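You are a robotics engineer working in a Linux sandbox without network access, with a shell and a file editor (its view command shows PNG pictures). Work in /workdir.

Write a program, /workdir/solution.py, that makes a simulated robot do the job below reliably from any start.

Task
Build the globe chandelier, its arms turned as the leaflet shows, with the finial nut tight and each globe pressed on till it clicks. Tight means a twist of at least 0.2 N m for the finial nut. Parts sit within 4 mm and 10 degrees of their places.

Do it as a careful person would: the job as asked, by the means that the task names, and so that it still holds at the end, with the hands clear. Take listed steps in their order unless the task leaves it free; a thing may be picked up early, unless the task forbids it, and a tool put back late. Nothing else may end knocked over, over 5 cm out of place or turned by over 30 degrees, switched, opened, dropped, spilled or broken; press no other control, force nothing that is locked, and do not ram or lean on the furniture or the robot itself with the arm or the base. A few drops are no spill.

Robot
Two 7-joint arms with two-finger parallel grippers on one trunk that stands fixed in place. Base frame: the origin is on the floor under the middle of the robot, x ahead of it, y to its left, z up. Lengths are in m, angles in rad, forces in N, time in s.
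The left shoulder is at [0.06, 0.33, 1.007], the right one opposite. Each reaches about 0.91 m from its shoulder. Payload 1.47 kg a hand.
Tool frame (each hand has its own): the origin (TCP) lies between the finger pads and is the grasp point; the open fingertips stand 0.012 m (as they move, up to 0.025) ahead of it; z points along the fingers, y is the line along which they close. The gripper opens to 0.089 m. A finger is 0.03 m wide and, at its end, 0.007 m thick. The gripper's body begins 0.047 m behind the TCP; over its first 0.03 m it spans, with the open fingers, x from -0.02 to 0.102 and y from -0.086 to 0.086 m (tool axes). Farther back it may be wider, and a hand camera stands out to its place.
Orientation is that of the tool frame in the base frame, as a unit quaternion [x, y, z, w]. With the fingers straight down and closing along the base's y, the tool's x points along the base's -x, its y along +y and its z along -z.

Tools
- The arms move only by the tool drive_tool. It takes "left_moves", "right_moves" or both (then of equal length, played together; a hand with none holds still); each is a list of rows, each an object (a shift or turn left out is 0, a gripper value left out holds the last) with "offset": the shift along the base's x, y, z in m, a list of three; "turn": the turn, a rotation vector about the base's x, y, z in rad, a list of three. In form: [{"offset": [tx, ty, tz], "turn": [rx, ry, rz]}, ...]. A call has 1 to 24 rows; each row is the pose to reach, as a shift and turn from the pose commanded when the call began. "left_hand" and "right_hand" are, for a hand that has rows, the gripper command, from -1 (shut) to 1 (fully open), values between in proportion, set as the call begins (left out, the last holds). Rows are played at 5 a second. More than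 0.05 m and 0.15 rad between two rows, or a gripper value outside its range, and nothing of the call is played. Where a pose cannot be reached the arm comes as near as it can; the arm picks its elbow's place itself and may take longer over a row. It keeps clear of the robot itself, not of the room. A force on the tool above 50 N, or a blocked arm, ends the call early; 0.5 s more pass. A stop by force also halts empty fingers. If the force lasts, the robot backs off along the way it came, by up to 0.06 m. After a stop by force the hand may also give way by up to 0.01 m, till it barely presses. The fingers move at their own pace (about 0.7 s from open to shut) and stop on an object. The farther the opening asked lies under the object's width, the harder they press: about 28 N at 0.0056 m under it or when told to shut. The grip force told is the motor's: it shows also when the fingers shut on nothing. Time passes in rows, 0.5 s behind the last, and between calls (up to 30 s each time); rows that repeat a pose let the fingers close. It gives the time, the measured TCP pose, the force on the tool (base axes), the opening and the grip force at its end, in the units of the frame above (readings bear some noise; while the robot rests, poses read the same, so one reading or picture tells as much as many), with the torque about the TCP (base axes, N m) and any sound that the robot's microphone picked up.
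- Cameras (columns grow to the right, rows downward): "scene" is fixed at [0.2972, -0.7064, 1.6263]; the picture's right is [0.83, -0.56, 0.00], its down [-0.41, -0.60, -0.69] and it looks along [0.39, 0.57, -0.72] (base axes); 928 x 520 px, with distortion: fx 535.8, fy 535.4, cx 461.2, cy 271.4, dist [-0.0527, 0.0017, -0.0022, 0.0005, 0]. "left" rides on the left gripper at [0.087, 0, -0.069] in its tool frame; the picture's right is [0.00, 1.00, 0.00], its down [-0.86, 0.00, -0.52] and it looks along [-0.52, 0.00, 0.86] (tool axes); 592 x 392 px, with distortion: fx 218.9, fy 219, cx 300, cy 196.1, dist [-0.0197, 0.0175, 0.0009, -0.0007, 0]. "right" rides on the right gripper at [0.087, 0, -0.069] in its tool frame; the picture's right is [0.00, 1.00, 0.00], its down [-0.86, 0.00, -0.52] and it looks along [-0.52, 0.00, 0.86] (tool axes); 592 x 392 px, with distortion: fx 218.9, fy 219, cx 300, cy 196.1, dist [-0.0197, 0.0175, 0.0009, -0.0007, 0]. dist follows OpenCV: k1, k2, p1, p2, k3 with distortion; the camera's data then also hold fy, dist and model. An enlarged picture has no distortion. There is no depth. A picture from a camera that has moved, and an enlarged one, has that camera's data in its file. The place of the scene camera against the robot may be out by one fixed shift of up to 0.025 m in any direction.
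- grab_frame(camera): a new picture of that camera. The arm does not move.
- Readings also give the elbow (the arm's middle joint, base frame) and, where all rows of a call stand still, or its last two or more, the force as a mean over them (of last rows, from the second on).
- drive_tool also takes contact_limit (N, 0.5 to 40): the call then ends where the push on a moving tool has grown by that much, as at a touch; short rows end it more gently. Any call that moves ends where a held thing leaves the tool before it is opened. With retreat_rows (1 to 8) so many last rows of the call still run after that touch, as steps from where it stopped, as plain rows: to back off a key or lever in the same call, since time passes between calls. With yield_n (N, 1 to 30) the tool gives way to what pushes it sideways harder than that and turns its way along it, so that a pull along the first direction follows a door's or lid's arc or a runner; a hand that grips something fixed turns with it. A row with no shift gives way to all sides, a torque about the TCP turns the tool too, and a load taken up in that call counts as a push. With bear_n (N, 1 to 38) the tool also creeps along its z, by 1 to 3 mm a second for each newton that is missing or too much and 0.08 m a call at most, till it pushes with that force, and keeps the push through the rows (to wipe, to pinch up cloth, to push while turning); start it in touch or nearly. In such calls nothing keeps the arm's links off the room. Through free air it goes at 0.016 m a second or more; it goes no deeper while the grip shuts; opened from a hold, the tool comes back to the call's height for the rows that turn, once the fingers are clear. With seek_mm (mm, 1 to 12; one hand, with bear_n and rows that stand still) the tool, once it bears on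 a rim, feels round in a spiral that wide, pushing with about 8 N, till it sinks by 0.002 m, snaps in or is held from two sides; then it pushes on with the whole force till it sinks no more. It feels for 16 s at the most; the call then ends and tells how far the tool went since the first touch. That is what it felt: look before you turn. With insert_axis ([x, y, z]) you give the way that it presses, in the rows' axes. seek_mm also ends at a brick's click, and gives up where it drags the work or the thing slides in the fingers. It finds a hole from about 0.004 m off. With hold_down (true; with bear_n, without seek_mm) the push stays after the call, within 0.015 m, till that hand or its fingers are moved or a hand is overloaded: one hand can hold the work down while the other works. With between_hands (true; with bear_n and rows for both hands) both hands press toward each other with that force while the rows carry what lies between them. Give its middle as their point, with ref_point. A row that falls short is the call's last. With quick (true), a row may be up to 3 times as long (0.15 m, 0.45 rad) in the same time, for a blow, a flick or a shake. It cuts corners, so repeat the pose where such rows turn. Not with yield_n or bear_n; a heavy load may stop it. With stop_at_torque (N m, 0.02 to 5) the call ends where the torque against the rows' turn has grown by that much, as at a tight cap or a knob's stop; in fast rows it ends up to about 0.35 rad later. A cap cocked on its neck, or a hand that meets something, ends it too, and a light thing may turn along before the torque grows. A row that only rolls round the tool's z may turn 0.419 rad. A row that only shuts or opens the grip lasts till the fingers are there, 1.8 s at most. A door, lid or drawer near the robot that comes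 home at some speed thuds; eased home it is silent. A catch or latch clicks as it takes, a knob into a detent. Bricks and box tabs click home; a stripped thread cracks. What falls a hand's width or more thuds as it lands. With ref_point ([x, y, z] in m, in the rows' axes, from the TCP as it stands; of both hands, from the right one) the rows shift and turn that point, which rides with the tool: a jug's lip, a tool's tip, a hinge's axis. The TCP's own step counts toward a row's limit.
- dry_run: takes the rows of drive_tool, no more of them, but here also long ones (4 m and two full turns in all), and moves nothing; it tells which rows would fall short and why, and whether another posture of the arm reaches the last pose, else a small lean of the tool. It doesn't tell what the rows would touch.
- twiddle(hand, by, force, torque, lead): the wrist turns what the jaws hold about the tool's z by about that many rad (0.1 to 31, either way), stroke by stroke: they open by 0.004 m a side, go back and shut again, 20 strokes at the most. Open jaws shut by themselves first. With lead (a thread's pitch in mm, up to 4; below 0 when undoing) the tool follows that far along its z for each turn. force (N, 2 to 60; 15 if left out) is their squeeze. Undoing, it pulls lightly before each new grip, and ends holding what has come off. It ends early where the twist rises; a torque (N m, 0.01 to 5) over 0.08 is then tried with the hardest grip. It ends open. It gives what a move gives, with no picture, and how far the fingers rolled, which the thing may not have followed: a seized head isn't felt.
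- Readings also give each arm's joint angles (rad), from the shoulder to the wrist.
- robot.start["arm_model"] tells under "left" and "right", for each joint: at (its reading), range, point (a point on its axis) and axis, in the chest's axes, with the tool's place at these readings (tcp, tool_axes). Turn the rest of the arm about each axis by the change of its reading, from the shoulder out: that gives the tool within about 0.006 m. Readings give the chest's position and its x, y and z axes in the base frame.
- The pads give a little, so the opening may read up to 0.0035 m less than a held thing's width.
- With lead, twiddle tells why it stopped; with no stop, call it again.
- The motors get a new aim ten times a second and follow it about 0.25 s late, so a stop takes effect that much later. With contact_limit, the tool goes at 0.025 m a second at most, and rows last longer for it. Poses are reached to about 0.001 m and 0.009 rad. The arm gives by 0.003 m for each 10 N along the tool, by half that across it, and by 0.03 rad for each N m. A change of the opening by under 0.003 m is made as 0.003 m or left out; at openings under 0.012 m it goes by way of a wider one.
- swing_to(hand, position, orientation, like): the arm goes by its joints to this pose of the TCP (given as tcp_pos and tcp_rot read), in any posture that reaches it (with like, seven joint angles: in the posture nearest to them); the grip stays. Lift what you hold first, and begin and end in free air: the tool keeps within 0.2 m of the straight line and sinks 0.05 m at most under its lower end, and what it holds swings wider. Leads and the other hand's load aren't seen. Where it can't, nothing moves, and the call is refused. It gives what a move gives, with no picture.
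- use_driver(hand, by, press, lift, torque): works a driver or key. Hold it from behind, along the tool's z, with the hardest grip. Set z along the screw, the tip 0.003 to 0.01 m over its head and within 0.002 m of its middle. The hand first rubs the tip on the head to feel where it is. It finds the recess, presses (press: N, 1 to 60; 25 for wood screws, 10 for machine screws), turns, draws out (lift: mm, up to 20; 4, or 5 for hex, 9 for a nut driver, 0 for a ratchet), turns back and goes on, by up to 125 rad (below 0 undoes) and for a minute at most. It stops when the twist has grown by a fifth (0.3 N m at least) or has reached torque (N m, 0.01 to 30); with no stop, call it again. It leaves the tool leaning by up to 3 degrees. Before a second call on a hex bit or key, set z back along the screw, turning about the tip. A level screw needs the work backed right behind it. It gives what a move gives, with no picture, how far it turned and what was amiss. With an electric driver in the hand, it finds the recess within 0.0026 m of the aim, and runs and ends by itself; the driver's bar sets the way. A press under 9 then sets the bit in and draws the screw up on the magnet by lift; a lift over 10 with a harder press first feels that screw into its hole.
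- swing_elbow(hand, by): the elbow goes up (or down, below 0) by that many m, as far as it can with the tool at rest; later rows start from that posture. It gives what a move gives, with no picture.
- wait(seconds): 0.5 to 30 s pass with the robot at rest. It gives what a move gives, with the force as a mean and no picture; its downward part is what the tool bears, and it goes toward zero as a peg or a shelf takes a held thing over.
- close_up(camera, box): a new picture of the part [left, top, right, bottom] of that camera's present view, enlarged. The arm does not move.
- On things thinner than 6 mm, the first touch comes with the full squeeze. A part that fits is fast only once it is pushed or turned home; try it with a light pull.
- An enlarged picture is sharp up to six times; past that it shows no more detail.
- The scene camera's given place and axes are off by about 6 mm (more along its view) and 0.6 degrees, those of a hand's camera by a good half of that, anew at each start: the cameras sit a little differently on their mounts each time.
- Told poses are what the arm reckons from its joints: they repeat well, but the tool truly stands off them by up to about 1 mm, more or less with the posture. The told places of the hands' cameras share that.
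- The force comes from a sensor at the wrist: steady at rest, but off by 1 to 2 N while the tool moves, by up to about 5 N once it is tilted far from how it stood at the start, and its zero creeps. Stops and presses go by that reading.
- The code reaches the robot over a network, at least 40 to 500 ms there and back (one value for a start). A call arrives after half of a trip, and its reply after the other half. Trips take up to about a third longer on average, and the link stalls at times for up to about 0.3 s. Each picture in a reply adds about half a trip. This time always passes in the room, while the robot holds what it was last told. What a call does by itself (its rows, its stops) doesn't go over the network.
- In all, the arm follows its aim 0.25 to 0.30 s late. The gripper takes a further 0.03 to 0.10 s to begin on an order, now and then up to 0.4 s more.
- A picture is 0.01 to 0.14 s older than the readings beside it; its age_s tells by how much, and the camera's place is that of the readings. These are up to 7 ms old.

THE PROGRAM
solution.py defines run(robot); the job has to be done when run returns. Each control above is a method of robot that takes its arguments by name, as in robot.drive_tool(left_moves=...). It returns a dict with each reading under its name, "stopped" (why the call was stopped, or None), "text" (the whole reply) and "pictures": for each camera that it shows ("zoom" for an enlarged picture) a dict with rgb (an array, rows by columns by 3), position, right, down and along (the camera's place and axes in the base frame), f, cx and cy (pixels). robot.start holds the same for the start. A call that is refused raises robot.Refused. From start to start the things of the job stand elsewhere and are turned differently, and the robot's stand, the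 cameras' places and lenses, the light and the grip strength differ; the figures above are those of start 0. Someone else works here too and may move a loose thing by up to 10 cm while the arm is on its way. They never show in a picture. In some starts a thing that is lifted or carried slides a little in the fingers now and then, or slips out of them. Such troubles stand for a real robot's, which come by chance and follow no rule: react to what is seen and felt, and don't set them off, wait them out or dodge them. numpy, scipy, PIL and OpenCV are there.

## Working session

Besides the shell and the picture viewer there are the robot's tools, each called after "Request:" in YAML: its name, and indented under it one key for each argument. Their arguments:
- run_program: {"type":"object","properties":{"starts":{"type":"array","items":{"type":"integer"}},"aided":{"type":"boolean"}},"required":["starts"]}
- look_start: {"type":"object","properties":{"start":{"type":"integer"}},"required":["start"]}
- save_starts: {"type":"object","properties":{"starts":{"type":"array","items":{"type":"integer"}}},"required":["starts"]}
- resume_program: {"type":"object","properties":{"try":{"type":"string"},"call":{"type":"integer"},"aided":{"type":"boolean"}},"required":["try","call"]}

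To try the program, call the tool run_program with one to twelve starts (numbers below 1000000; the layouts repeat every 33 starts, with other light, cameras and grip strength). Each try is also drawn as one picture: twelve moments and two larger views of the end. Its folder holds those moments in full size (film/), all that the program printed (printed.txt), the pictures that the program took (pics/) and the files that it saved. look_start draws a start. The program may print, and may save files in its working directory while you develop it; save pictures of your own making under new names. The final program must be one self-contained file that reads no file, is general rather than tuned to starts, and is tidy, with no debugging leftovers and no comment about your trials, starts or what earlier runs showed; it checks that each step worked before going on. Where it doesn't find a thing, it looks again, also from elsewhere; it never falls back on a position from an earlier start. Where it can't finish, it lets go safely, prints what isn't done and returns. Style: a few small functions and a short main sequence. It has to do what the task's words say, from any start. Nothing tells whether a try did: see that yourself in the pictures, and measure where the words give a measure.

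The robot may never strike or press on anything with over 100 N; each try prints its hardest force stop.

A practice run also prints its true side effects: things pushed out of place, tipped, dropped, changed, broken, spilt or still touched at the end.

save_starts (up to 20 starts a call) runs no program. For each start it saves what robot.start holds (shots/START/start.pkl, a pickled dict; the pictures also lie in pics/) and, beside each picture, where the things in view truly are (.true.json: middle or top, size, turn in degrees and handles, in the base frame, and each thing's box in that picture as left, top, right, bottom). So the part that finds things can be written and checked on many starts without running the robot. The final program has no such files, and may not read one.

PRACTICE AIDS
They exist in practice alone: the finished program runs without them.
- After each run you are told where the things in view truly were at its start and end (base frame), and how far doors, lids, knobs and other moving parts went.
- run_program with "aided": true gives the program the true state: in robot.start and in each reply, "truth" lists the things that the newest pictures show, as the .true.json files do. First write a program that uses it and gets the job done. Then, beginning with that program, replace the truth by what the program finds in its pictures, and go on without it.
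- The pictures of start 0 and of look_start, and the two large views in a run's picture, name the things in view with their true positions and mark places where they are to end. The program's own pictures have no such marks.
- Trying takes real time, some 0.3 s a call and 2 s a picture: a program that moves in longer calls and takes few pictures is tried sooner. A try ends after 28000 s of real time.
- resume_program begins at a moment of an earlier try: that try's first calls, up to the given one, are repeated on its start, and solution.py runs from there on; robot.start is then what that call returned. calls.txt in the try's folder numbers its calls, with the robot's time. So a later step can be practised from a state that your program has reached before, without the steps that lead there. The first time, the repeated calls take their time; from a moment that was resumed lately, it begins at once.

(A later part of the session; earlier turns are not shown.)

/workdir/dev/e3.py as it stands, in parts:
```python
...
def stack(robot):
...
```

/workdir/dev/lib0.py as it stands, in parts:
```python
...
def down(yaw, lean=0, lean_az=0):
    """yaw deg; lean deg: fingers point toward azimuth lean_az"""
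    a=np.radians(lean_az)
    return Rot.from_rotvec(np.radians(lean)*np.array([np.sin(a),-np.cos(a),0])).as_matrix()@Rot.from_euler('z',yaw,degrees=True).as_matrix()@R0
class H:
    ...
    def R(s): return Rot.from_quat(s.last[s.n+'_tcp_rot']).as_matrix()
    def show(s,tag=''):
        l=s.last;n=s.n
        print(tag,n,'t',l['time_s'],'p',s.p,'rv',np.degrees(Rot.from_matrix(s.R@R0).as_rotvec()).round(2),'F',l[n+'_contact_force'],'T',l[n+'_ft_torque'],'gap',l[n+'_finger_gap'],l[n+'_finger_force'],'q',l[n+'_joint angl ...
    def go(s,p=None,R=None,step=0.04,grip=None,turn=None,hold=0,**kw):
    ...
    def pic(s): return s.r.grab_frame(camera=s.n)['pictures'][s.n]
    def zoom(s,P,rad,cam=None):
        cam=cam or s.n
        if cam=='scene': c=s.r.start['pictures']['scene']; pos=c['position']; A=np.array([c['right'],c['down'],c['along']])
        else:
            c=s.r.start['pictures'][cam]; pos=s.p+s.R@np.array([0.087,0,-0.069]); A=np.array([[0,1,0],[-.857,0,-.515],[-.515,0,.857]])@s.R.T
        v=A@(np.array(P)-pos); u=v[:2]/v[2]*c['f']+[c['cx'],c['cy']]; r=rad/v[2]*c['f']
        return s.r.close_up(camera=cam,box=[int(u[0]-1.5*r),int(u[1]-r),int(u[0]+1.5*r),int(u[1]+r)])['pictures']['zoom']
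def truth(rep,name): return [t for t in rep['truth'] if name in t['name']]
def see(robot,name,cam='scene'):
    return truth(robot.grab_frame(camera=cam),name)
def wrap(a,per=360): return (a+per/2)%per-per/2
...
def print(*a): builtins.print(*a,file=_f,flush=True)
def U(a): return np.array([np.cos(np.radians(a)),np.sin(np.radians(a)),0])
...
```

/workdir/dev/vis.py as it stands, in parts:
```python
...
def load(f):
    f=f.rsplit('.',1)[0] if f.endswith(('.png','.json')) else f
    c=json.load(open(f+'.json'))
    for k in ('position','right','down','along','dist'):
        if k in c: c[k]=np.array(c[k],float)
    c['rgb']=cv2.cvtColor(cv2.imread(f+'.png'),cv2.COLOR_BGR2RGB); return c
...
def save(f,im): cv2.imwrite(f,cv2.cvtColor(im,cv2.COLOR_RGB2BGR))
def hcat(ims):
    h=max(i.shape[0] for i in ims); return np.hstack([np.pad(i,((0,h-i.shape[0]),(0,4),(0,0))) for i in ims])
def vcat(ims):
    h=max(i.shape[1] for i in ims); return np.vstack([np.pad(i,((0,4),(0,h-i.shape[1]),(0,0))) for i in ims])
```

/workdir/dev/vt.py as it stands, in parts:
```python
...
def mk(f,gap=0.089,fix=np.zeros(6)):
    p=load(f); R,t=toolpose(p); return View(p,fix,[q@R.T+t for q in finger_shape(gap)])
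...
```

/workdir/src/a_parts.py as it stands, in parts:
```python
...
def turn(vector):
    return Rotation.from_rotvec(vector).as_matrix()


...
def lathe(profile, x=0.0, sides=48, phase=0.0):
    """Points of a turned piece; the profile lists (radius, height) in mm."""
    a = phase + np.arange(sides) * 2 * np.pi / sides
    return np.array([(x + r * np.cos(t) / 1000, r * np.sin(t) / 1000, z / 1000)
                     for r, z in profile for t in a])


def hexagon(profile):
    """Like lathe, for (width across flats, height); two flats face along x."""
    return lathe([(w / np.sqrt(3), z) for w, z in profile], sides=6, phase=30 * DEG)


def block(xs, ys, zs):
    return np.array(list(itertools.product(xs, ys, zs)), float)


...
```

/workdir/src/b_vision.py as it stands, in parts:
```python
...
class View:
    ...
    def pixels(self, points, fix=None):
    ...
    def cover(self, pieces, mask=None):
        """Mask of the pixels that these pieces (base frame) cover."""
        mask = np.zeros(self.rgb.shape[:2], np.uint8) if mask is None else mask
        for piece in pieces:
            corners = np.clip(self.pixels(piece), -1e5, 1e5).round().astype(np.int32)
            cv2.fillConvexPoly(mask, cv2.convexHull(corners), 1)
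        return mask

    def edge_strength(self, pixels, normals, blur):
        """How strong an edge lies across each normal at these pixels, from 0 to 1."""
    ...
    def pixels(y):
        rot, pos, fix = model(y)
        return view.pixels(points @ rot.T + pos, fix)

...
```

```bash
cd /workdir && cat dev/lib0.py dev/e3.py dev/e4.py dev/vis.py dev/vt.py dev/last.sh dev/mont.py; cat /tmp/t.py
```

```text
import numpy as np, cv2, pickle
from scipy.spatial.transform import Rotation as Rot
np.set_printoptions(precision=4, suppress=True, linewidth=200)
R0=np.diag([-1.,1,-1])
def down(yaw, lean=0, lean_az=0):
    """yaw deg; lean deg: fingers point toward azimuth lean_az"""
    a=np.radians(lean_az)
    return Rot.from_rotvec(np.radians(lean)*np.array([np.sin(a),-np.cos(a),0])).as_matrix()@Rot.from_euler('z',yaw,degrees=True).as_matrix()@R0
class H:
    def __init__(s,robot,name):
        s.r=robot; s.n=name; s.last=robot.start
    @property
    def p(s): return np.array(s.last[s.n+'_tcp_pos'])
    @property
    def R(s): return Rot.from_quat(s.last[s.n+'_tcp_rot']).as_matrix()
    def show(s,tag=''):
        l=s.last;n=s.n
        print(tag,n,'t',l['time_s'],'p',s.p,'rv',np.degrees(Rot.from_matrix(s.R@R0).as_rotvec()).round(2),'F',l[n+'_contact_force'],'T',l[n+'_ft_torque'],'gap',l[n+'_finger_gap'],l[n+'_finger_force'],'q',l[n+'_joint angles'],'stop',l['stopped'],{k:v for k,v in l.items() if not k.startswith(('left_','right_','chest','text','truth','pictures','time_s','stopped','arm_model'))})
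    def go(s,p=None,R=None,step=0.04,grip=None,turn=None,hold=0,**kw):
        p=s.p if p is None else np.array(p,float)
        d=p-s.p
        w=np.zeros(3) if R is None else Rot.from_matrix(R@s.R.T).as_rotvec()
        if turn is not None: w=np.array([0,0,np.radians(turn)])
        n=max(1,int(np.ceil(max(np.linalg.norm(d)/step,np.linalg.norm(w)/0.14))))
        k=0
        while k<n:
            m=min(24-hold,n-k)
            rows=[{'offset':list(d*(i+1)/n),'turn':list(w*(i+1)/n)} for i in range(m)]
            rows+=[rows[-1]]*hold
            a={s.n+'_moves':rows}; a.update(kw)
            if grip is not None: a[s.n+'_hand']=grip
            s.last=s.r.drive_tool(**a); k+=m
            if s.last['stopped']: break
        return s.last
    def rel(s,d,**kw): return s.go(s.p+np.array(d),**kw)
    def grip(s,gap):
        s.last=s.r.drive_tool(**{s.n+'_moves':[{'offset':[0,0,0]}],s.n+'_hand':float(np.clip(gap/0.089*2-1,-1,1))}); return s.last
    def swing(s,p,R,like=None):
        kw={} if like is None else {'like':like}
        s.last=s.r.swing_to(hand=s.n,position=list(map(float,p)),orientation=list(Rot.from_matrix(R).as_quat()),**kw); return s.last
    def pic(s): return s.r.grab_frame(camera=s.n)['pictures'][s.n]
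    def zoom(s,P,rad,cam=None):
        cam=cam or s.n
        if cam=='scene': c=s.r.start['pictures']['scene']; pos=c['position']; A=np.array([c['right'],c['down'],c['along']])
        else:
            c=s.r.start['pictures'][cam]; pos=s.p+s.R@np.array([0.087,0,-0.069]); A=np.array([[0,1,0],[-.857,0,-.515],[-.515,0,.857]])@s.R.T
        v=A@(np.array(P)-pos); u=v[:2]/v[2]*c['f']+[c['cx'],c['cy']]; r=rad/v[2]*c['f']
        return s.r.close_up(camera=cam,box=[int(u[0]-1.5*r),int(u[1]-r),int(u[0]+1.5*r),int(u[1]+r)])['pictures']['zoom']
def truth(rep,name): return [t for t in rep['truth'] if name in t['name']]
def see(robot,name,cam='scene'):
    return truth(robot.grab_frame(camera=cam),name)
def wrap(a,per=360): return (a+per/2)%per-per/2
def weigh(h,tag=''):
    h.last=h.r.wait(seconds=1); h.show(tag)
import builtins
_f=open('log.txt','w')
def print(*a): builtins.print(*a,file=_f,flush=True)
def U(a): return np.array([np.cos(np.radians(a)),np.sin(np.radians(a)),0])
def extra(r): return [l for l in r['text'].split('\n') if not l.startswith(('left','right','chest','time_s'))]
def U(a): return np.array([np.cos(np.radians(a)),np.sin(np.radians(a)),0])
def yaw(h): return np.degrees(np.arctan2(-h.R[1,0],-h.R[0,0]))
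def put_arm(robot,L,name,d,psi,seat):
    t=see(robot,name,'left')[0]; c=np.array(t['centre']); a=wrap(t['yaw'],180)
    G=c-d*U(a); L.go([G[0],G[1],0.86],down(a),grip=-0.2); 
    t=see(robot,name,'left')[0]; c=np.array(t['centre']); a=wrap(t['yaw'],180); G=c-d*U(a)
    L.go([G[0],G[1],0.80],down(a)); weigh(L,'above'); L.go([G[0],G[1],0.768],down(a),step=0.01); L.grip(0); L.show('gripped')
    if L.last['left_finger_gap']<0.008:
        L.grip(0.035); L.rel([0,0,0.1]); return put_arm(robot,L,name,d,psi,seat)
    L.rel([0,0,0.05],step=0.02); weigh(L,'lifted'); print(see(robot,name,'left'))
    L.go([G[0],G[1],0.97])
    S=np.array(see(robot,'stem')[0]['centre'])
    G=S-d*U(psi); L.go([G[0],G[1],0.97],down(psi)); L.go([G[0],G[1],0.963],down(psi)); weigh(L,'over'); 
    print(see(robot,name,'left'),S)
    L.go([G[0],G[1],0.93],step=0.003,contact_limit=6); L.show('in')
    L.go([G[0],G[1],seat+0.025],step=0.005,contact_limit=6); L.show('seat')
    
    L.grip(0.035); L.go([G[0],G[1],1.0]); print(see(robot,name,'left'))
    L.go([0.5,0.3,1.0],down(20))
def pick(robot,R,name,z,gap,psi=-60,idx=0):
    ts=[t for t in see(robot,name,'right') if t['centre'][2]<0.78]; c=np.array(ts[idx]['centre'])
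    R.go([c[0],c[1],0.88],down(psi),grip=gap/0.089*2-1)
    ts=[t for t in see(robot,name,'right') if t['centre'][2]<0.78]; c=min([np.array(t['centre']) for t in ts],key=lambda v:np.linalg.norm(v-c))
    R.go([c[0],c[1],0.83],down(psi)); R.go([c[0],c[1],z],down(psi),step=0.015); R.grip(0); R.show('gripped')
    if R.last['right_finger_gap']<0.008:
        R.grip(gap); R.rel([0,0,0.1]); return pick(robot,R,name,z,gap,psi,idx)
    R.go([c[0],c[1],0.99]); weigh(R,'lifted'); R.pic()
def put_sleeve(robot,R,seat):
    pick(robot,R,'sleeve',0.775,0.05)
    S=np.array(see(robot,'stem')[0]['centre'])
    R.go([S[0],S[1],0.99],down(-30)); R.go([S[0],S[1],0.972],down(-30)); R.pic(); R.zoom([S[0],S[1],0.94],0.04)
    R.go([S[0],S[1],max(seat+0.033,0.89)],step=0.004,contact_limit=6); R.show('seat'); R.pic()
    R.grip(0.04); R.show(); R.go([S[0],S[1],1.0]); print(see(robot,'sleeve','right'))
    R.go([0.52,-0.33,1.0],down(-40))
def stack(robot):
    L=H(robot,'left'); R=H(robot,'right'); T=robot.start
    R.go([0.52,-0.33,1.0],down(-40))
    t=truth(T,'stem')[0]; st=np.array(t['centre'])
    az=-25+wrap(t['yaw']+90+25,60); print('az',az)
    G=np.array([st[0],st[1],0.835]); Rg=down(az,50,az)
    L.go(G-Rg[:,2]*0.08,Rg,grip=0); weigh(L,'pre')
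    L.go(G,Rg,step=0.02); L.grip(0); L.show('grip')
    L.rel([0,0,0.002],step=0.005); weigh(L,'eased')
    p0=L.p
    for k in range(1,5):
        a=az+(-60-az)*k/4
        L.go(p0+(np.array([0.585,-0.03,p0[2]])-p0)*k/4,down(a,50,a),step=0.01); L.show('slide')
    print(see(robot,'stem'))
    L.grip(0.05)
    L.go(L.p-L.R[:,2]*0.08); L.show(); t=see(robot,'stem','left')[0]; print(t)
    y0=90+wrap(t['yaw']-90,60)
    L.go([0.5,0.2,1.0],down(20)); L.go([0.5,0.3,1.0],down(20))
    put_arm(robot,L,'long',0.08,y0,0.80)
    put_sleeve(robot,R,0.82)
    put_arm(robot,L,'medium',0.06,y0+60-180,0.85)
    put_sleeve(robot,R,0.87)
    put_arm(robot,L,'short',0.04,y0+120-180,0.90)
    return L,R
def run(robot):
    L,R=stack(robot)
    print('=====')
    S=np.array(see(robot,'stem','right')[0]['centre'])
    c=np.array(see(robot,'nut','right')[0]['centre']); c[2]=0.773
    Rg=down(-30,20,-30)
    R.go(c+[0,0,0.1]-0.02*U(-30),Rg,grip=0.2); R.go(c-0.006*U(-30),Rg,step=0.015); R.grip(0); R.show('nut')
    R.rel([0,0,0.03]); R.go([0.62,-0.45,R.p[2]],Rg); R.rel([0,0,-0.032],step=0.005,contact_limit=3); R.show(); R.grip(0.05); R.rel([0,0,0.06])
    c=np.array(see(robot,'nut','right')[0]['centre']); print(c)
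    R.go([c[0],c[1],0.82],down(-90)); R.pic(); R.zoom(c,0.03); R.go([c[0],c[1],0.769],down(-90),step=0.015); R.grip(0); R.show('nut')
    R.go([c[0],c[1],1.0]); weigh(R); R.zoom(R.p-[0,0,0.015],0.03)
    R.go([S[0],S[1],1.0],down(-90)); R.go([S[0],S[1],0.968],down(-90)); R.show(); R.zoom([S[0],S[1],0.935],0.03); print(see(robot,'nut','right'))
    R.rel([0,0,-0.02],step=0.002,contact_limit=4); R.show('touch'); print(extra(R.last)); R.zoom([S[0],S[1],0.935],0.03); print(see(robot,'nut','right'))
    for k in range(3):
        R.last=robot.twiddle(hand='right',by=31,force=15,torque=0.35,lead=1.25); R.show('tw'); print(see(robot,'nut','right'))
        if R.last['stopped']: break
    print(see(robot,'stem','right'))
    R.rel([0,0,0.06])
    for i,(r,a,z) in enumerate([(0.15,-90,0.822),(0.115,-30,0.872),(0.08,210,0.922)]):
        R.go([0.6,-0.3,1.02],down(-60))
        pick(robot,R,'globe',0.788,0.075,-90)
        P=S+r*U(a); R.go([P[0],P[1],1.02],down(-60)); R.go([P[0],P[1],z+0.07],down(-60)); R.zoom([P[0],P[1],z+0.03],0.045)
        R.rel([0,0,-0.035],step=0.003,contact_limit=3); R.show('touch'); print(extra(R.last)); print([g for g in see(robot,'globe','right') if g['centre'][2]>0.8])
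        out=[]
        for k in range(25):
            R.rel([0,0,-0.001]); out.append((round(R.p[2],4),R.last['right_contact_force'][2],*extra(R.last)))
            if R.last['right_contact_force'][2]>32: break
        print(out)
        print([g for g in see(robot,'globe','right') if g['centre'][2]>0.8],see(robot,'stem','right'))
        R.rel([0,0,0.004]); R.grip(0.08); R.go([P[0],P[1],1.02]); print([g for g in see(robot,'globe','right') if g['centre'][2]>0.8])
    R.go([0.6,-0.3,1.02],down(-60)); R.pic()
import numpy as np, cv2, json
def load(f):
    f=f.rsplit('.',1)[0] if f.endswith(('.png','.json')) else f
    c=json.load(open(f+'.json'))
    for k in ('position','right','down','along','dist'):
        if k in c: c[k]=np.array(c[k],float)
    c['rgb']=cv2.cvtColor(cv2.imread(f+'.png'),cv2.COLOR_BGR2RGB); return c
def proj(c,P):
    P=np.asarray(P,float)-c['position']; z=P@c['along']; x=P@c['right']/z; y=P@c['down']/z
    if 'dist' in c:
        k1,k2,p1,p2,k3=c['dist']; r2=x*x+y*y; k=1+k1*r2+k2*r2*r2
        x,y=x*k+2*p1*x*y+p2*(r2+2*x*x),y*k+p1*(r2+2*y*y)+2*p2*x*y
    return np.stack([x*c['f']+c['cx'],y*c.get('fy',c['f'])+c['cy']],-1)
def rect(c,o,eu,ev,hu,hv,res,grid=0.005):
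    nu,nv=int(hu/res),int(hv/res)
    u,v=np.meshgrid(np.arange(-nu,nu+1)*res,np.arange(-nv,nv+1)*res)
    p=proj(c,np.array(o)+u[...,None]*np.array(eu)+v[...,None]*np.array(ev)).astype('f')
    im=cv2.remap(c['rgb'],p[...,0],p[...,1],cv2.INTER_CUBIC)
    if grid:
        s=grid/res
        ov=im.copy()
        for k in range(-100,100):
            col=(255,0,0) if k==0 else (0,0,255) if k%2==0 else (0,160,255)
            cv2.line(ov,(int(round(nu+k*s)),0),(int(round(nu+k*s)),2*nv),col,1); cv2.line(ov,(0,int(round(nv+k*s))),(2*nu,int(round(nv+k*s))),col,1)
        im=cv2.addWeighted(im,0.65,ov,0.35,0)
    return im
def save(f,im): cv2.imwrite(f,cv2.cvtColor(im,cv2.COLOR_RGB2BGR))
def hcat(ims):
    h=max(i.shape[0] for i in ims); return np.hstack([np.pad(i,((0,h-i.shape[0]),(0,4),(0,0))) for i in ims])
def vcat(ims):
    h=max(i.shape[1] for i in ims); return np.vstack([np.pad(i,((0,4),(0,h-i.shape[1]),(0,0))) for i in ims])
import sys; sys.path.insert(0,'/workdir/dev')
from vis import load, save, hcat, vcat
import glob, json
for _f in sorted(glob.glob('/workdir/src/[ab]*.py')): exec(open(_f).read())
np.set_printoptions(precision=4, suppress=True, linewidth=200)
MOUNT=np.array([[0,1,0],[-.857,0,-.5153],[-.5153,0,.857]])
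def toolpose(p):
    A=np.array([p['right'],p['down'],p['along']]); R=A.T@MOUNT; return R,p['position']-R@np.array([0.087,0,-0.069])
def mk(f,gap=0.089,fix=np.zeros(6)):
    p=load(f); R,t=toolpose(p); return View(p,fix,[q@R.T+t for q in finger_shape(gap)])
def standing(z): return lambda x:(turn(x[2]*UP),np.array([x[0],x[1],z]),None)
def draw(v,shape,model,x,scale=1,blind=True):
    im=cv2.resize(v.rgb,None,fx=scale,fy=scale,interpolation=cv2.INTER_CUBIC)
    if blind:
        m=cv2.resize(v.cover(v.blind),None,fx=scale,fy=scale,interpolation=cv2.INTER_NEAREST)
        cs,_=cv2.findContours(m,cv2.RETR_LIST,cv2.CHAIN_APPROX_NONE); cv2.drawContours(im,cs,-1,(0,255,255),1)
    if shape is not None:
        h,n,_=traced(v,shape,model,x)
        for u in h: cv2.circle(im,tuple((((u+0.5)*scale-0.5)*16).round().astype(int)),14,(255,0,0),-1,cv2.LINE_AA,4)
    return im
#!/bin/bash
d=$(ls -d /workdir/runs/* | tail -1); echo $d
sed -e 's/{"[a-z]* joints allow a turn about the tool.s z of"/{allow/; s/; the commanded pose now lies on the row.s line, as far along as the tool got//; s/the force on the tool changed by as much as was asked/touch/' -e "s/'size': [^]]*], //g; s/'name': //g; s/'centre': //g" $(find $d -name log.txt) | cut -c1-${1:-260}
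import sys,cv2,numpy as np
# usage: mont.py out cols width files...
out,cols,w=sys.argv[1],int(sys.argv[2]),int(sys.argv[3]); fs=sys.argv[4:]
h=w*2//3; ims=[]
for f in fs:
    im=cv2.imread(f); s=min(w/im.shape[1],h/im.shape[0]); im=cv2.resize(im,None,fx=s,fy=s,interpolation=cv2.INTER_AREA if s<1 else cv2.INTER_CUBIC)
    c=np.zeros((h,w,3),np.uint8); c[:im.shape[0],:im.shape[1]]=im[:h,:w]; cv2.putText(c,f.split('/')[-1][:-4],(4,16),0,0.5,(0,0,255),1); ims.append(c)
while len(ims)%cols: ims.append(np.zeros((h,w,3),np.uint8))
cv2.imwrite(out,np.vstack([np.hstack(ims[i:i+cols]) for i in range(0,len(ims),cols)]))
exec(open('/workdir/dev/vt.py').read())
import time
d='runs/003_start0/pics/'; e='runs/005_start0/pics/'; g='runs/007_start0/pics/'
out=[]
def T(f,shape,z,x0,span,gap=0.089,spread=(.01,.01,.3)):
    v=mk(f,gap); m=standing(z); t=time.time()
    x=search(v,shape,m,np.array(x0,float),span); x,q=refine([v],shape,m,x,np.array(spread))
    print(f[-13:],x[:2],x[2]/DEG,q,round(time.time()-t,2)); out.append(draw(v,shape,m,x))
T(d+'008_left',arm_shape(.08),.74,[.675,.24,.1],[.006,.006,.1])
T(d+'009_zoom',arm_shape(.08),.74,[.675,.24,.1],[.006,.006,.1])
T(d+'010_zoom',arm_shape(.08),.74,[.675,.24,.14],[.006,.006,0])
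T(d+'018_zoom',STEM_SHAPE,.74,[.742,.04,-73*DEG],[.006,.006,0])
T(d+'017_zoom',STEM_SHAPE,.74,[.739,.04,-70*DEG],[.006,.006,0])
T(d+'029_zoom',NUT_SHAPE,.74,[.76,-.46,0],[.006,.006,0])
T(d+'030_zoom',GLOBE_SHAPE,.75,[.739,-.335,0],[.006,.006,0])
T(e+'034_left',arm_shape(.15),.79,[.69,.314,-.03],[.006,.006,0.05],0.012)
T(e+'068_zoom',SLEEVE_SHAPE,.937,[.587,-.035,0],[.006,.006,0],0.024)
save('/tmp/a.png',vcat([hcat(out[i:i+3]) for i in (0,3,6)]))
```

```bash
cd /workdir && ls runs/003_start0/pics | grep png | tr '\n' ' '; echo; ls runs/005_start0/pics | grep zoom.png | tr '\n' ' '; echo; ls runs/007_start0/pics | grep zoom.png | tr '\n' ' '; echo; ls runs/008_start0/pics | grep zoom.png | tr '\n' ' '; ls runs/003_start0; python dev/mont.py /tmp/m.png 5 380 runs/003_start0/pics/*zoom.png
```

```text
000_left.png 000_right.png 000_scene.png 008_left.png 009_zoom.png 010_zoom.png 011_zoom.png 012_zoom.png 016_left.png 017_zoom.png 018_zoom.png 019_zoom.png 024_right.png 025_zoom.png 028_right.png 029_zoom.png 030_zoom.png 031_zoom.png 
007_zoom.png 041_zoom.png 042_zoom.png 047_zoom.png 068_zoom.png 096_zoom.png 097_zoom.png 102_zoom.png 122_zoom.png 147_zoom.png 148_zoom.png 153_zoom.png 158_zoom.png 
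064_zoom.png 115_zoom.png 163_zoom.png 168_zoom.png 172_zoom.png 175_zoom.png 180_zoom.png 184_zoom.png 188_zoom.png 192_zoom.png 196_zoom.png 211_zoom.png 248_zoom.png 285_zoom.png 
067_zoom.png 127_zoom.png 175_zoom.png 180_zoom.png 184_zoom.png 187_zoom.png 212_zoom.png 261_zoom.png 309_zoom.png calls.txt
film
film.png
pics
printed.txt
solution.py
```

View /tmp/m.png

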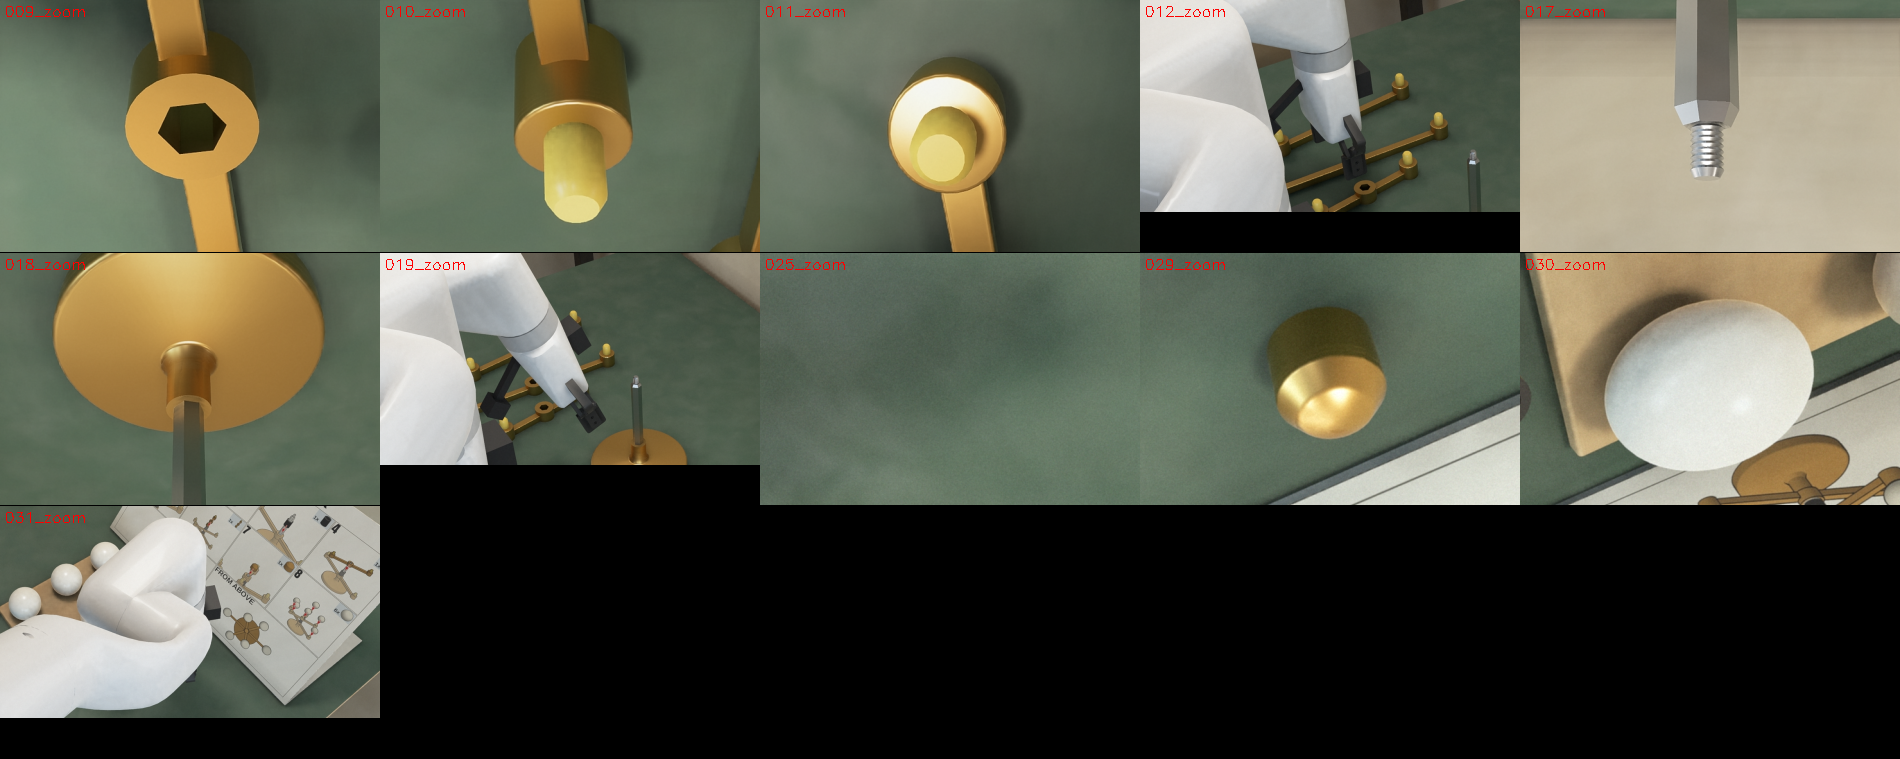

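```bash
cd /workdir && cat > dev/e5.py <<'EOF'
import json
def view(h,P,yaw,lean,dist,rads,tag):
    Rg=down(yaw,lean,yaw); al=Rg@np.array([-.515,0,.857])
    p=np.array(P)-al*dist-Rg@np.array([0.087,0,-0.069])
    h.go([h.p[0],h.p[1],max(h.p[2],p[2])]); h.go([p[0],p[1],max(h.p[2],p[2])],Rg); h.go(p,Rg,hold=2); h.show(tag); h.pic()
    for Q,r in rads: h.zoom(Q,r)
def run(robot):
    L=H(robot,'left'); R=H(robot,'right'); T=robot.start
    print(T['truth'])
    R.go([0.45,-0.35,1.05],down(0))
    S=np.array(truth(T,'stem')[0]['centre']); S[2]=0
    z=lambda h:S+[0,0,h]
    for yaw,lean,h,d in [(-20,45,0.88,0.22),(-45,40,0.84,0.24),(10,30,0.86,0.24),(-30,0,0.86,0.24),(30,0,0.86,0.24),(-60,10,0.86,0.24)]:
        view(L,z(h),yaw,lean,d,[(z(0.92),0.02),(z(0.785),0.035),(z(0.76),0.07)],'stem')
    L.go([0.55,0.2,1.05],down(0))
    t=truth(T,'short')[0]; c=np.array(t['centre']); c[2]=0.76; a=wrap(t['yaw'],180)
    for yaw,lean,d in [(0,35,0.25),(40,30,0.22),(75,10,0.2),(20,-15,0.2)]:
        view(L,c,yaw,lean,d,[(c,0.025),(c-0.08*U(a),0.028),(c+0.08*U(a),0.028)],'arm')
    L.go([0.45,0.35,1.05],down(0))
    for name in ('nut','sleeve','globe'):
        ts=see(robot,name,'right') or truth(T,name)
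        c=min([np.array(t['centre']) for t in ts],key=lambda v:v[0]+v[1]*0.5); print(name,c)
        for yaw,lean,d in [(0,25,0.22),(-35,30,0.22),(20,0,0.18)]:
            view(R,c,yaw,lean,d,[(c,0.035 if name=='globe' else 0.024)],name)
    print(robot.grab_frame(camera='scene')['truth'])
EOF
cat dev/lib0.py dev/e5.py > solution.py; python -c "
import pickle;s=pickle.load(open('shots/0/start.pkl','rb'));print(s.keys());print(s['arm_model']);print({k:(v if k!='rgb' else v.shape) for k,v in s['pictures']['left'].items()})"; cat shots/0/pics/000_scene.true.json | head -c 1500
```

```text
dict_keys(['stopped', 'text', 'time_s', 'left_tcp_pos', 'left_tcp_rot', 'left_contact_force', 'left_ft_torque', 'left_finger_gap', 'left_finger_force', 'left_joint angles', 'left_elbow', 'right_tcp_pos', 'right_tcp_rot', 'right_contact_force', 'right_ft_torque', 'right_finger_gap', 'right_finger_force', 'right_joint angles', 'right_elbow', 'chest position', 'chest axes', 'pictures', 'arm_model'])
{'left': {'at': [0.09721, 0.07889, 0.40614, 1.82998, -0.03246, 1.23936, -2.62794], 'range': [[-3.05433, 3.05433], [-2.02458, 2.05949], [-3.05433, 3.05433], [-0.05236, 3.15905], [-3.05433, 3.05433], [-1.65806, 3.10669], [-3.05433, 3.05433]], 'point': [[0.06, 0.33, 0.0], [0.06, 0.33, 0.0], [0.083, 0.3278, 0.2921], [0.1288, 0.3024, 0.2883], [0.4342, 0.1334, 0.2501], [0.4342, 0.1334, 0.2501], [0.5004, 0.0961, 0.1531]], 'axis': [[0.0, 0.0, -1.0], [0.097, 0.9953, 0.0], [-0.0784, 0.0076, -0.9969], [0.4811, 0.8761, -0.0311], [-0.8239, 0.464, 0.3254], [0.4906, 0.8714, -0.0004], [0.0002, 0.0004, 1.0]], 'slides': [False, False, False, False, False, False, False], 'tcp': [0.5004, 0.096, 0.0033], 'tool_axes': [[-1.0, -0.0009, 0.0002], [-0.0009, 1.0, -0.0004], [-0.0002, -0.0004, -1.0]]}, 'right': {'at': [1.28491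, -0.7765, -0.69324, 2.11691, -0.46007, 1.65771, -2.43665], 'range': [[-3.05433, 3.05433], [-2.02458, 2.05949], [-3.05433, 3.05433], [-0.05236, 3.15905], [-3.05433, 3.05433], [-1.65806, 3.10669], [-3.05433, 3.05433]], 'point': [[0.06, -0.33, 0.0], [0.06, -0.33, 0.0], [0.0021, -0.527, 0.209], [0.0424, -0.5088, 0.2373], [0.3201, -0.3185, 0.3371], [0.3201, -0.3185, 0.3371], [0.3779, -0.2686, 0.2404]], 'axis': [[0.0, 0.0, 1.0], [-0.9594, 0.2821, 0.0], [-0.1977, -0.6724, 0.7133], [-0.6093, 0.6543, 0.4479], [0.7589, 0.645, 0.0902], [-0.648, 0.7616, 0.0064], [-0.0015, 0.0071, -1.0]], 'slides': [False, False, False, False, False, False, False], 'tcp': [0.3776, -0.2675, 0.0906], 'tool_axes': [[-1.0, 0.0, 0.0015], [0.0, 1.0, 0.0071], [-0.0015, 0.0071, -1.0]]}}
{'position': array([0.4135, 0.0961, 1.0801]), 'right': array([-1.9e-03,  1.0e+00, -2.0e-04]), 'down': array([0.857 , 0.0018, 0.5153]), 'along': array([ 5.153e-01,  8.000e-04, -8.570e-01]), 'f': 218.9, 'cx': 300.0, 'cy': 196.1, 'fy': 219.0, 'dist': array([-0.0197,  0.0175,  0.0009, -0.0007,  0.    ]), 'model': 'radial', 'age_s': 0.018, 'rgb': (392, 592, 3)}
{"time_s": 0.0, "things": [{"name": "chandelier stem", "centre": [0.739, 0.041, 0.835], "size": [0.156, 0.156, 0.19], "yaw": -73.0, "tilt": 0, "foot_top_z": [0.74, 0.93], "box": [403, 195, 472, 287]}, {"name": "long brass arm", "centre": [0.69, 0.315, 0.76], "size": [0.328, 0.033, 0.041], "yaw": -2.0, "tilt": 0, "foot_top_z": [0.74, 0.781], "box": [323, 173, 420, 222]}, {"name": "spacer sleeve", "centre": [0.576, -0.455, 0.755], "size": [0.024, 0.024, 0.03], "yaw": -101.0, "tilt": 0, "foot_top_z": [0.74, 0.77], "box": [507, 461, 524, 482]}, {"name": "medium brass arm", "centre": [0.728, 0.425, 0.76], "size": [0.258, 0.033, 0.041], "yaw": 7.0, "tilt": 0, "foot_top_z": [0.74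, 0.781], "box": [324, 150, 397, 196]}, {"name": "spacer sleeve", "centre": [0.71, -0.396, 0.755], "size": [0.024, 0.024, 0.03], "yaw": -92.0, "tilt": 0, "foot_top_z": [0.74, 0.77], "box": [546, 395, 562, 415]}, {"name": "short brass arm", "centre": [0.673, 0.242, 0.76], "size": [0.188, 0.033, 0.041], "yaw": 8.0, "tilt": 0, "foot_top_z": [0.74, 0.781], "box": [339, 196, 402, 241]}, {"name": "opal globe", "centre": [0.569, -0.25, 0.775], "size": [0.053, 0.053, 0.051], "yaw": -90.0, "tilt": 0, "foot_top_z": [0.75, 0.801], "box": [429, 365, 459, 395]}, {"name": "opal globe", "centre": [0.654, -0.25, 0.775], "size": [0.053, 0.053, 0.051], "yaw": -90.0, "tilt": 0, "foot_top_z": [0.75, 0.801], "box": [467, 344, 496, 373]}, {"name": "opal globe", "centre": [0.739, -0.25, 0.775], "size": [0.053, 0.053, 0.051], "yaw"
```

Request:
run_program:
  starts: [0]
  aided: true

```text
start 0: the program ran to its end; ended at 136 s after 122 calls; force stops 0; side effects: none; picture: runs/009_start0/film.png
truly, at the start (base frame, m): chandelier stem middle [0.739, 0.041, 0.835], turned -73.0 degrees; long brass arm middle [0.69, 0.315, 0.76], turned -2.0 degrees; spacer sleeve middle [0.576, -0.455, 0.755], turned -101.0 degrees; medium brass arm middle [0.728, 0.425, 0.76], turned 7.0 degrees; spacer sleeve middle [0.71, -0.396, 0.755], turned -92.0 degrees; short brass arm middle [0.673, 0.242, 0.76], turned 8.0 degrees; opal globe middle [0.569, -0.25, 0.775], turned -90.0 degrees; opal globe middle [0.654, -0.25, 0.775], turned -90.0 degrees; opal globe middle [0.739, -0.25, 0.775], turned -90.0 degrees; opal globe middle [0.569, -0.335, 0.775], turned -90.0 degrees; opal globe middle [0.654, -0.335, 0.775], turned -90.0 degrees; opal globe middle [0.739, -0.335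, 0.775], turned -90.0 degrees; finial nut middle [0.758, -0.461, 0.753], turned -103.0 degrees
truly, at the end (base frame, m): chandelier stem middle [0.739, 0.041, 0.835], turned -73.0 degrees; long brass arm middle [0.69, 0.315, 0.76], turned -2.0 degrees; spacer sleeve middle [0.576, -0.455, 0.755], turned -101.0 degrees; medium brass arm middle [0.728, 0.425, 0.76], turned 7.0 degrees; spacer sleeve middle [0.71, -0.396, 0.755], turned -92.0 degrees; short brass arm middle [0.673, 0.242, 0.76], turned 8.0 degrees; opal globe middle [0.569, -0.25, 0.775], turned -90.0 degrees; opal globe middle [0.654, -0.25, 0.775], turned -90.0 degrees; opal globe middle [0.739, -0.25, 0.775], turned -90.0 degrees; opal globe middle [0.569, -0.335, 0.775], turned -90.0 degrees; opal globe middle [0.654, -0.335, 0.775], turned -90.0 degrees; opal globe middle [0.739, -0.335, 0.775], turned -90.0 degrees; finial nut middle [0.758, -0.461, 0.753], turned -103.0 degrees; leaflet middle [0.902, -0.393, 0.873], turned -90.0 degrees
```

```bash
cd /workdir && python dev/mont.py /tmp/m.png 8 240 runs/009_start0/pics/*zoom.png; ls runs/009_start0/pics | grep png | tr '\n' ' '
```

```text
000_left.png 000_right.png 000_scene.png 006_left.png 007_zoom.png 008_zoom.png 009_zoom.png 014_left.png 015_zoom.png 016_zoom.png 017_zoom.png 022_left.png 023_zoom.png 024_zoom.png 026_zoom.png 031_left.png 032_zoom.png 033_zoom.png 034_zoom.png 039_left.png 040_zoom.png 041_zoom.png 042_zoom.png 047_left.png 048_zoom.png 049_zoom.png 050_zoom.png 057_left.png 058_zoom.png 059_zoom.png 060_zoom.png 065_left.png 066_zoom.png 067_zoom.png 068_zoom.png 073_left.png 074_zoom.png 075_zoom.png 076_zoom.png 081_left.png 082_zoom.png 083_zoom.png 084_zoom.png 087_right.png 092_right.png 093_zoom.png 098_right.png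 099_zoom.png 104_right.png 105_zoom.png 106_right.png 111_right.png 112_zoom.png 117_right.png 118_zoom.png 123_right.png 124_zoom.png 125_right.png 130_right.png 131_zoom.png 136_right.png 137_zoom.png 142_right.png 143_zoom.png 144_scene.png 
```

View /tmp/m.png

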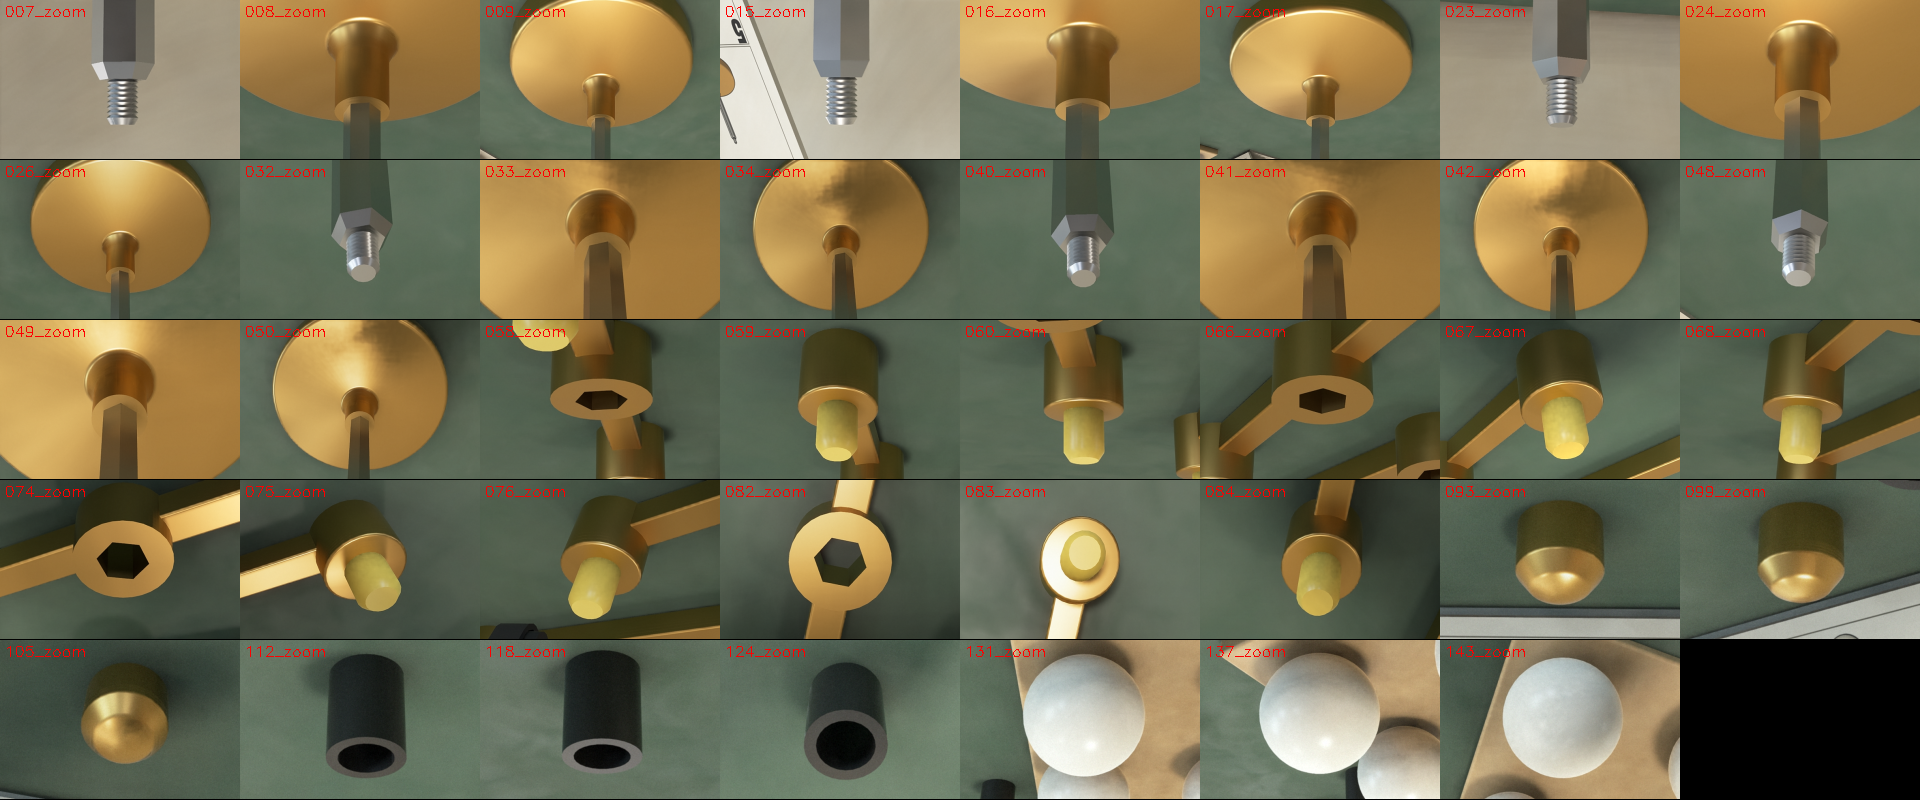

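```bash
cd /workdir && cat > dev/dims.py <<'EOF'
exec(open('/workdir/dev/vt.py').read())
def outline_idx(view, shape, fix):
    hidden = cv2.dilate(view.cover(view.blind), np.ones((5, 5), np.uint8)); H,W=hidden.shape
    off=np.cumsum([0]+[len(p) for p in shape]); I0,I1,T,N=[],[],[],[]
    for k in reversed(range(len(shape))):
        px=view.pixels(shape[k],fix); ring=cv2.convexHull(px.astype('f'),returnPoints=False)[:,0]; ring=np.append(ring,ring[0])
        st=np.diff(px[ring],axis=0); ln=np.linalg.norm(st,axis=1)+1e-9; run=np.append(0,np.cumsum(ln))
        at=np.arange(0.5,run[-1],5.0); side=np.minimum(np.searchsorted(run,at)-1,len(st)-1); t=(at-run[side])/ln[side]
        u,v=(px[ring[side]]+st[side]*t[:,None]).round().astype(int).T
        ok=(u>3)&(v>3)&(u<W-4)&(v<H-4); ok[ok]=hidden[v[ok],u[ok]]==0
        I0.append(off[k]+ring[side][ok]); I1.append(off[k]+ring[side+1][ok]); T.append(t[ok]); N.append((st[side]@[[0,-1],[1,0]]/ln[side,None])[ok])
        cv2.fillConvexPoly(hidden,np.clip(px[ring],-1e5,1e5).round().astype(np.int32),1)
    return map(np.concatenate,(I0,I1,T,N))
def bundle(items,P,S,widths):
    """items: (view, fn(P)->pieces world, fixprefix)"""
    keys=list(S); P0=dict(P); offs=np.arange(-24,24.01,0.25)
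    fx=lambda P,c:np.array([P[c+str(i)] for i in range(6)])*[.001,.001,.001,DEG,DEG,DEG]
    for width in widths:
        A,b,w=[],[],[]
        for v,fn,c in items:
            i0,i1,t,n=outline_idx(v,fn(P),fx(P,c))
            def px(P):
                a=np.vstack(fn(P)); return v.pixels(a[i0]*(1-t[:,None])+a[i1]*t[:,None],fx(P,c))
            h=px(P); v.h=h
            if len(h)<5: continue
            J=np.stack([((px({**P,k:P[k]+1e-3})-h)*n).sum(1)/1e-3 for k in keys],1)
            s=v.edge_strength(h+offs[:,None,None]*n,n,1.2); pk=(s>np.roll(s,1,0))&(s>=np.roll(s,-1,0))
            be=(s*pk*np.exp(-.5*(offs[:,None]/(1.5*width))**2)).argmax(0)
            A.append(J); b.append(offs[be]); w.append(s[be,np.arange(len(be))])
        A,b,w=np.vstack(A),np.concatenate(b),np.concatenate(w); pr=np.diag([1/S[k]**2 for k in keys]); st=np.zeros(len(keys)); d0=np.array([P0[k]-P[k] for k in keys])
        for _ in range(8):
            ww=w**2/(1+((b-A@st)/(.5*width))**2)**2*0.1; Hh=A.T@(A*ww[:,None])+pr; st=np.linalg.solve(Hh,A.T@(ww*b)+pr@d0)
        for k,s in zip(keys,st): P[k]+=s
        print(width,np.mean(np.abs(b-A@st)<1.5).round(3),end='; ',flush=True)
    sd=np.sqrt(np.diag(np.linalg.inv(Hh))); print(); print(', '.join(f'{k}={P[k]:.2f}({s:.2f})' for k,s in zip(keys,sd)))
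def show(v):
    im=v.rgb.copy()
    for u in v.h: cv2.circle(im,tuple((u*16).round().astype(int)),18,(255,0,0),-1,cv2.LINE_AA,4)
    return im
def put(pieces,x,y,z,yaw):
    R=turn(yaw*DEG*UP); return [p@R.T+np.array([x,y,z])/1000 for p in pieces]
EOF
cat > /tmp/d1.py <<'EOF'
exec(open('/workdir/dev/dims.py').read())
d='runs/009_start0/pics/'
P=dict(sx=739,sy=41,syaw=-73,bR=78,bh=12,bR2=76.5,bh2=14,fR=16,fz=26,cz0=33,cR=12,cz=60,AF=14,hz=174,tAF=11,tz=178,sR=4,sz=188.5,sR2=3.2,top=190,
 ax=673,ay=242,ayaw=8,hR=16.3,hh=20,hAF=14.7,bw=6,b0=4,b1=16,reach=80,kR=14,kh=22.5,kR2=13.3,kh2=23.5,pR=7,ph=37,pR2=5,pt=41)
S={k:2.0 for k in P}
for k in ('sx','sy','ax','ay'): S[k]=0.3
for k in ('cz','top','AF','bR','reach','hh'): S[k]=0.05
S['pt']=0.3
for i in range(6): P['L%d'%i]=0; S['L%d'%i]=3 if i<3 else .4
def stem(P):
    g=type('g',(),P)
    return put([lathe([(g.bR,0),(g.bR,g.bh),(g.bR2,g.bh2)],sides=96),lathe([(g.fR,g.fz),(g.cR,g.cz0)]),lathe([(g.cR,g.cz0),(g.cR,g.cz)]),lathe([(g.cR,g.cz)]),hexagon([(g.AF,g.cz),(g.AF,g.hz)]),hexagon([(g.AF,g.hz),(g.tAF,g.tz)]),lathe([(g.sR,g.tz),(g.sR,g.sz),(g.sR2,g.top)]),lathe([(g.sR2,g.top)])],g.sx,g.sy,740,g.syaw)
def sock(g,x): return [lathe([(g.kR,0),(g.kR,g.kh),(g.kR2,g.kh2)],x),lathe([(g.kR,g.kh),(g.kR2,g.kh2)],x),lathe([(g.pR,g.kh2),(g.pR,g.ph),(g.pR2,g.pt)],x),lathe([(g.pR2,g.pt)],x)]
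def arm(P):
    g=type('g',(),P); r=g.reach/1000; ys=(-g.bw/1000,g.bw/1000)
    return put([block((-r,r),ys,(g.b0/1000,g.b1/1000)),block((-r,r),ys,(g.b1/1000,)),lathe([(g.hR,0),(g.hR,g.hh)]),lathe([(g.hR,g.hh)]),hexagon([(g.hAF,g.hh)])]+sock(g,-r)+sock(g,r),g.ax,g.ay,740,g.ayaw)
its=[]
for f in sorted(glob.glob(d+'*zoom.png')):
    n=int(f.split('/')[-1][:3])
    if n<85: its.append((mk(f),stem if n<51 else arm,'L'))
bundle(its,P,S,[14,10,7,5,4,3,2,2,1.5,1.5])
ims=[show(i[0]) for i in its]
save('/tmp/a.png',vcat([hcat([ims[k] for k in r]) for r in ((0,1,2),(9,10,11),(6,15,17))]))
save('/tmp/b.png',vcat([hcat([ims[k] for k in r]) for r in ((18,19,20),(21,23,24),(25,27,28))]))
EOF
time python /tmp/d1.py
```

```text
14 0.553; 10 0.633; 7 0.678; 5 0.703; 4 0.714; 3 0.718; 2 0.707; 2 0.711; 1.5 0.712; 1.5 0.711; 
sx=738.61(0.06), sy=41.19(0.05), syaw=-69.96(0.67), bR=77.99(0.05), bh=11.82(1.32), bR2=76.59(0.16), bh2=19.76(0.18), fR=16.20(0.08), fz=26.90(0.15), cz0=32.86(0.81), cR=11.78(0.06), cz=60.01(0.05), AF=14.01(0.04), hz=175.08(0.08), tAF=10.14(0.29), tz=179.05(0.09), sR=3.92(0.06), sz=188.33(0.41), sR2=2.99(0.07), top=190.01(0.05), ax=672.10(0.04), ay=242.02(0.05), ayaw=8.61(0.05), hR=16.02(0.03), hh=19.97(0.04), hAF=14.41(0.09), bw=5.95(0.04), b0=0.70(0.13), b1=11.33(0.07), reach=80.02(0.04), kR=13.91(0.03), kh=23.39(0.07), kR2=13.32(0.30), kh2=23.86(0.11), pR=6.98(0.04), ph=38.06(0.19), pR2=5.01(0.06), pt=40.93(0.07), L0=-0.21(0.15), L1=-2.03(0.11), L2=0.77(0.12), L3=-0.19(0.03), L4=-0.00(0.04), L5=-0.23(0.04)
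real	0m32.970s
user	0m32.497s
sys	0m0.488s
```

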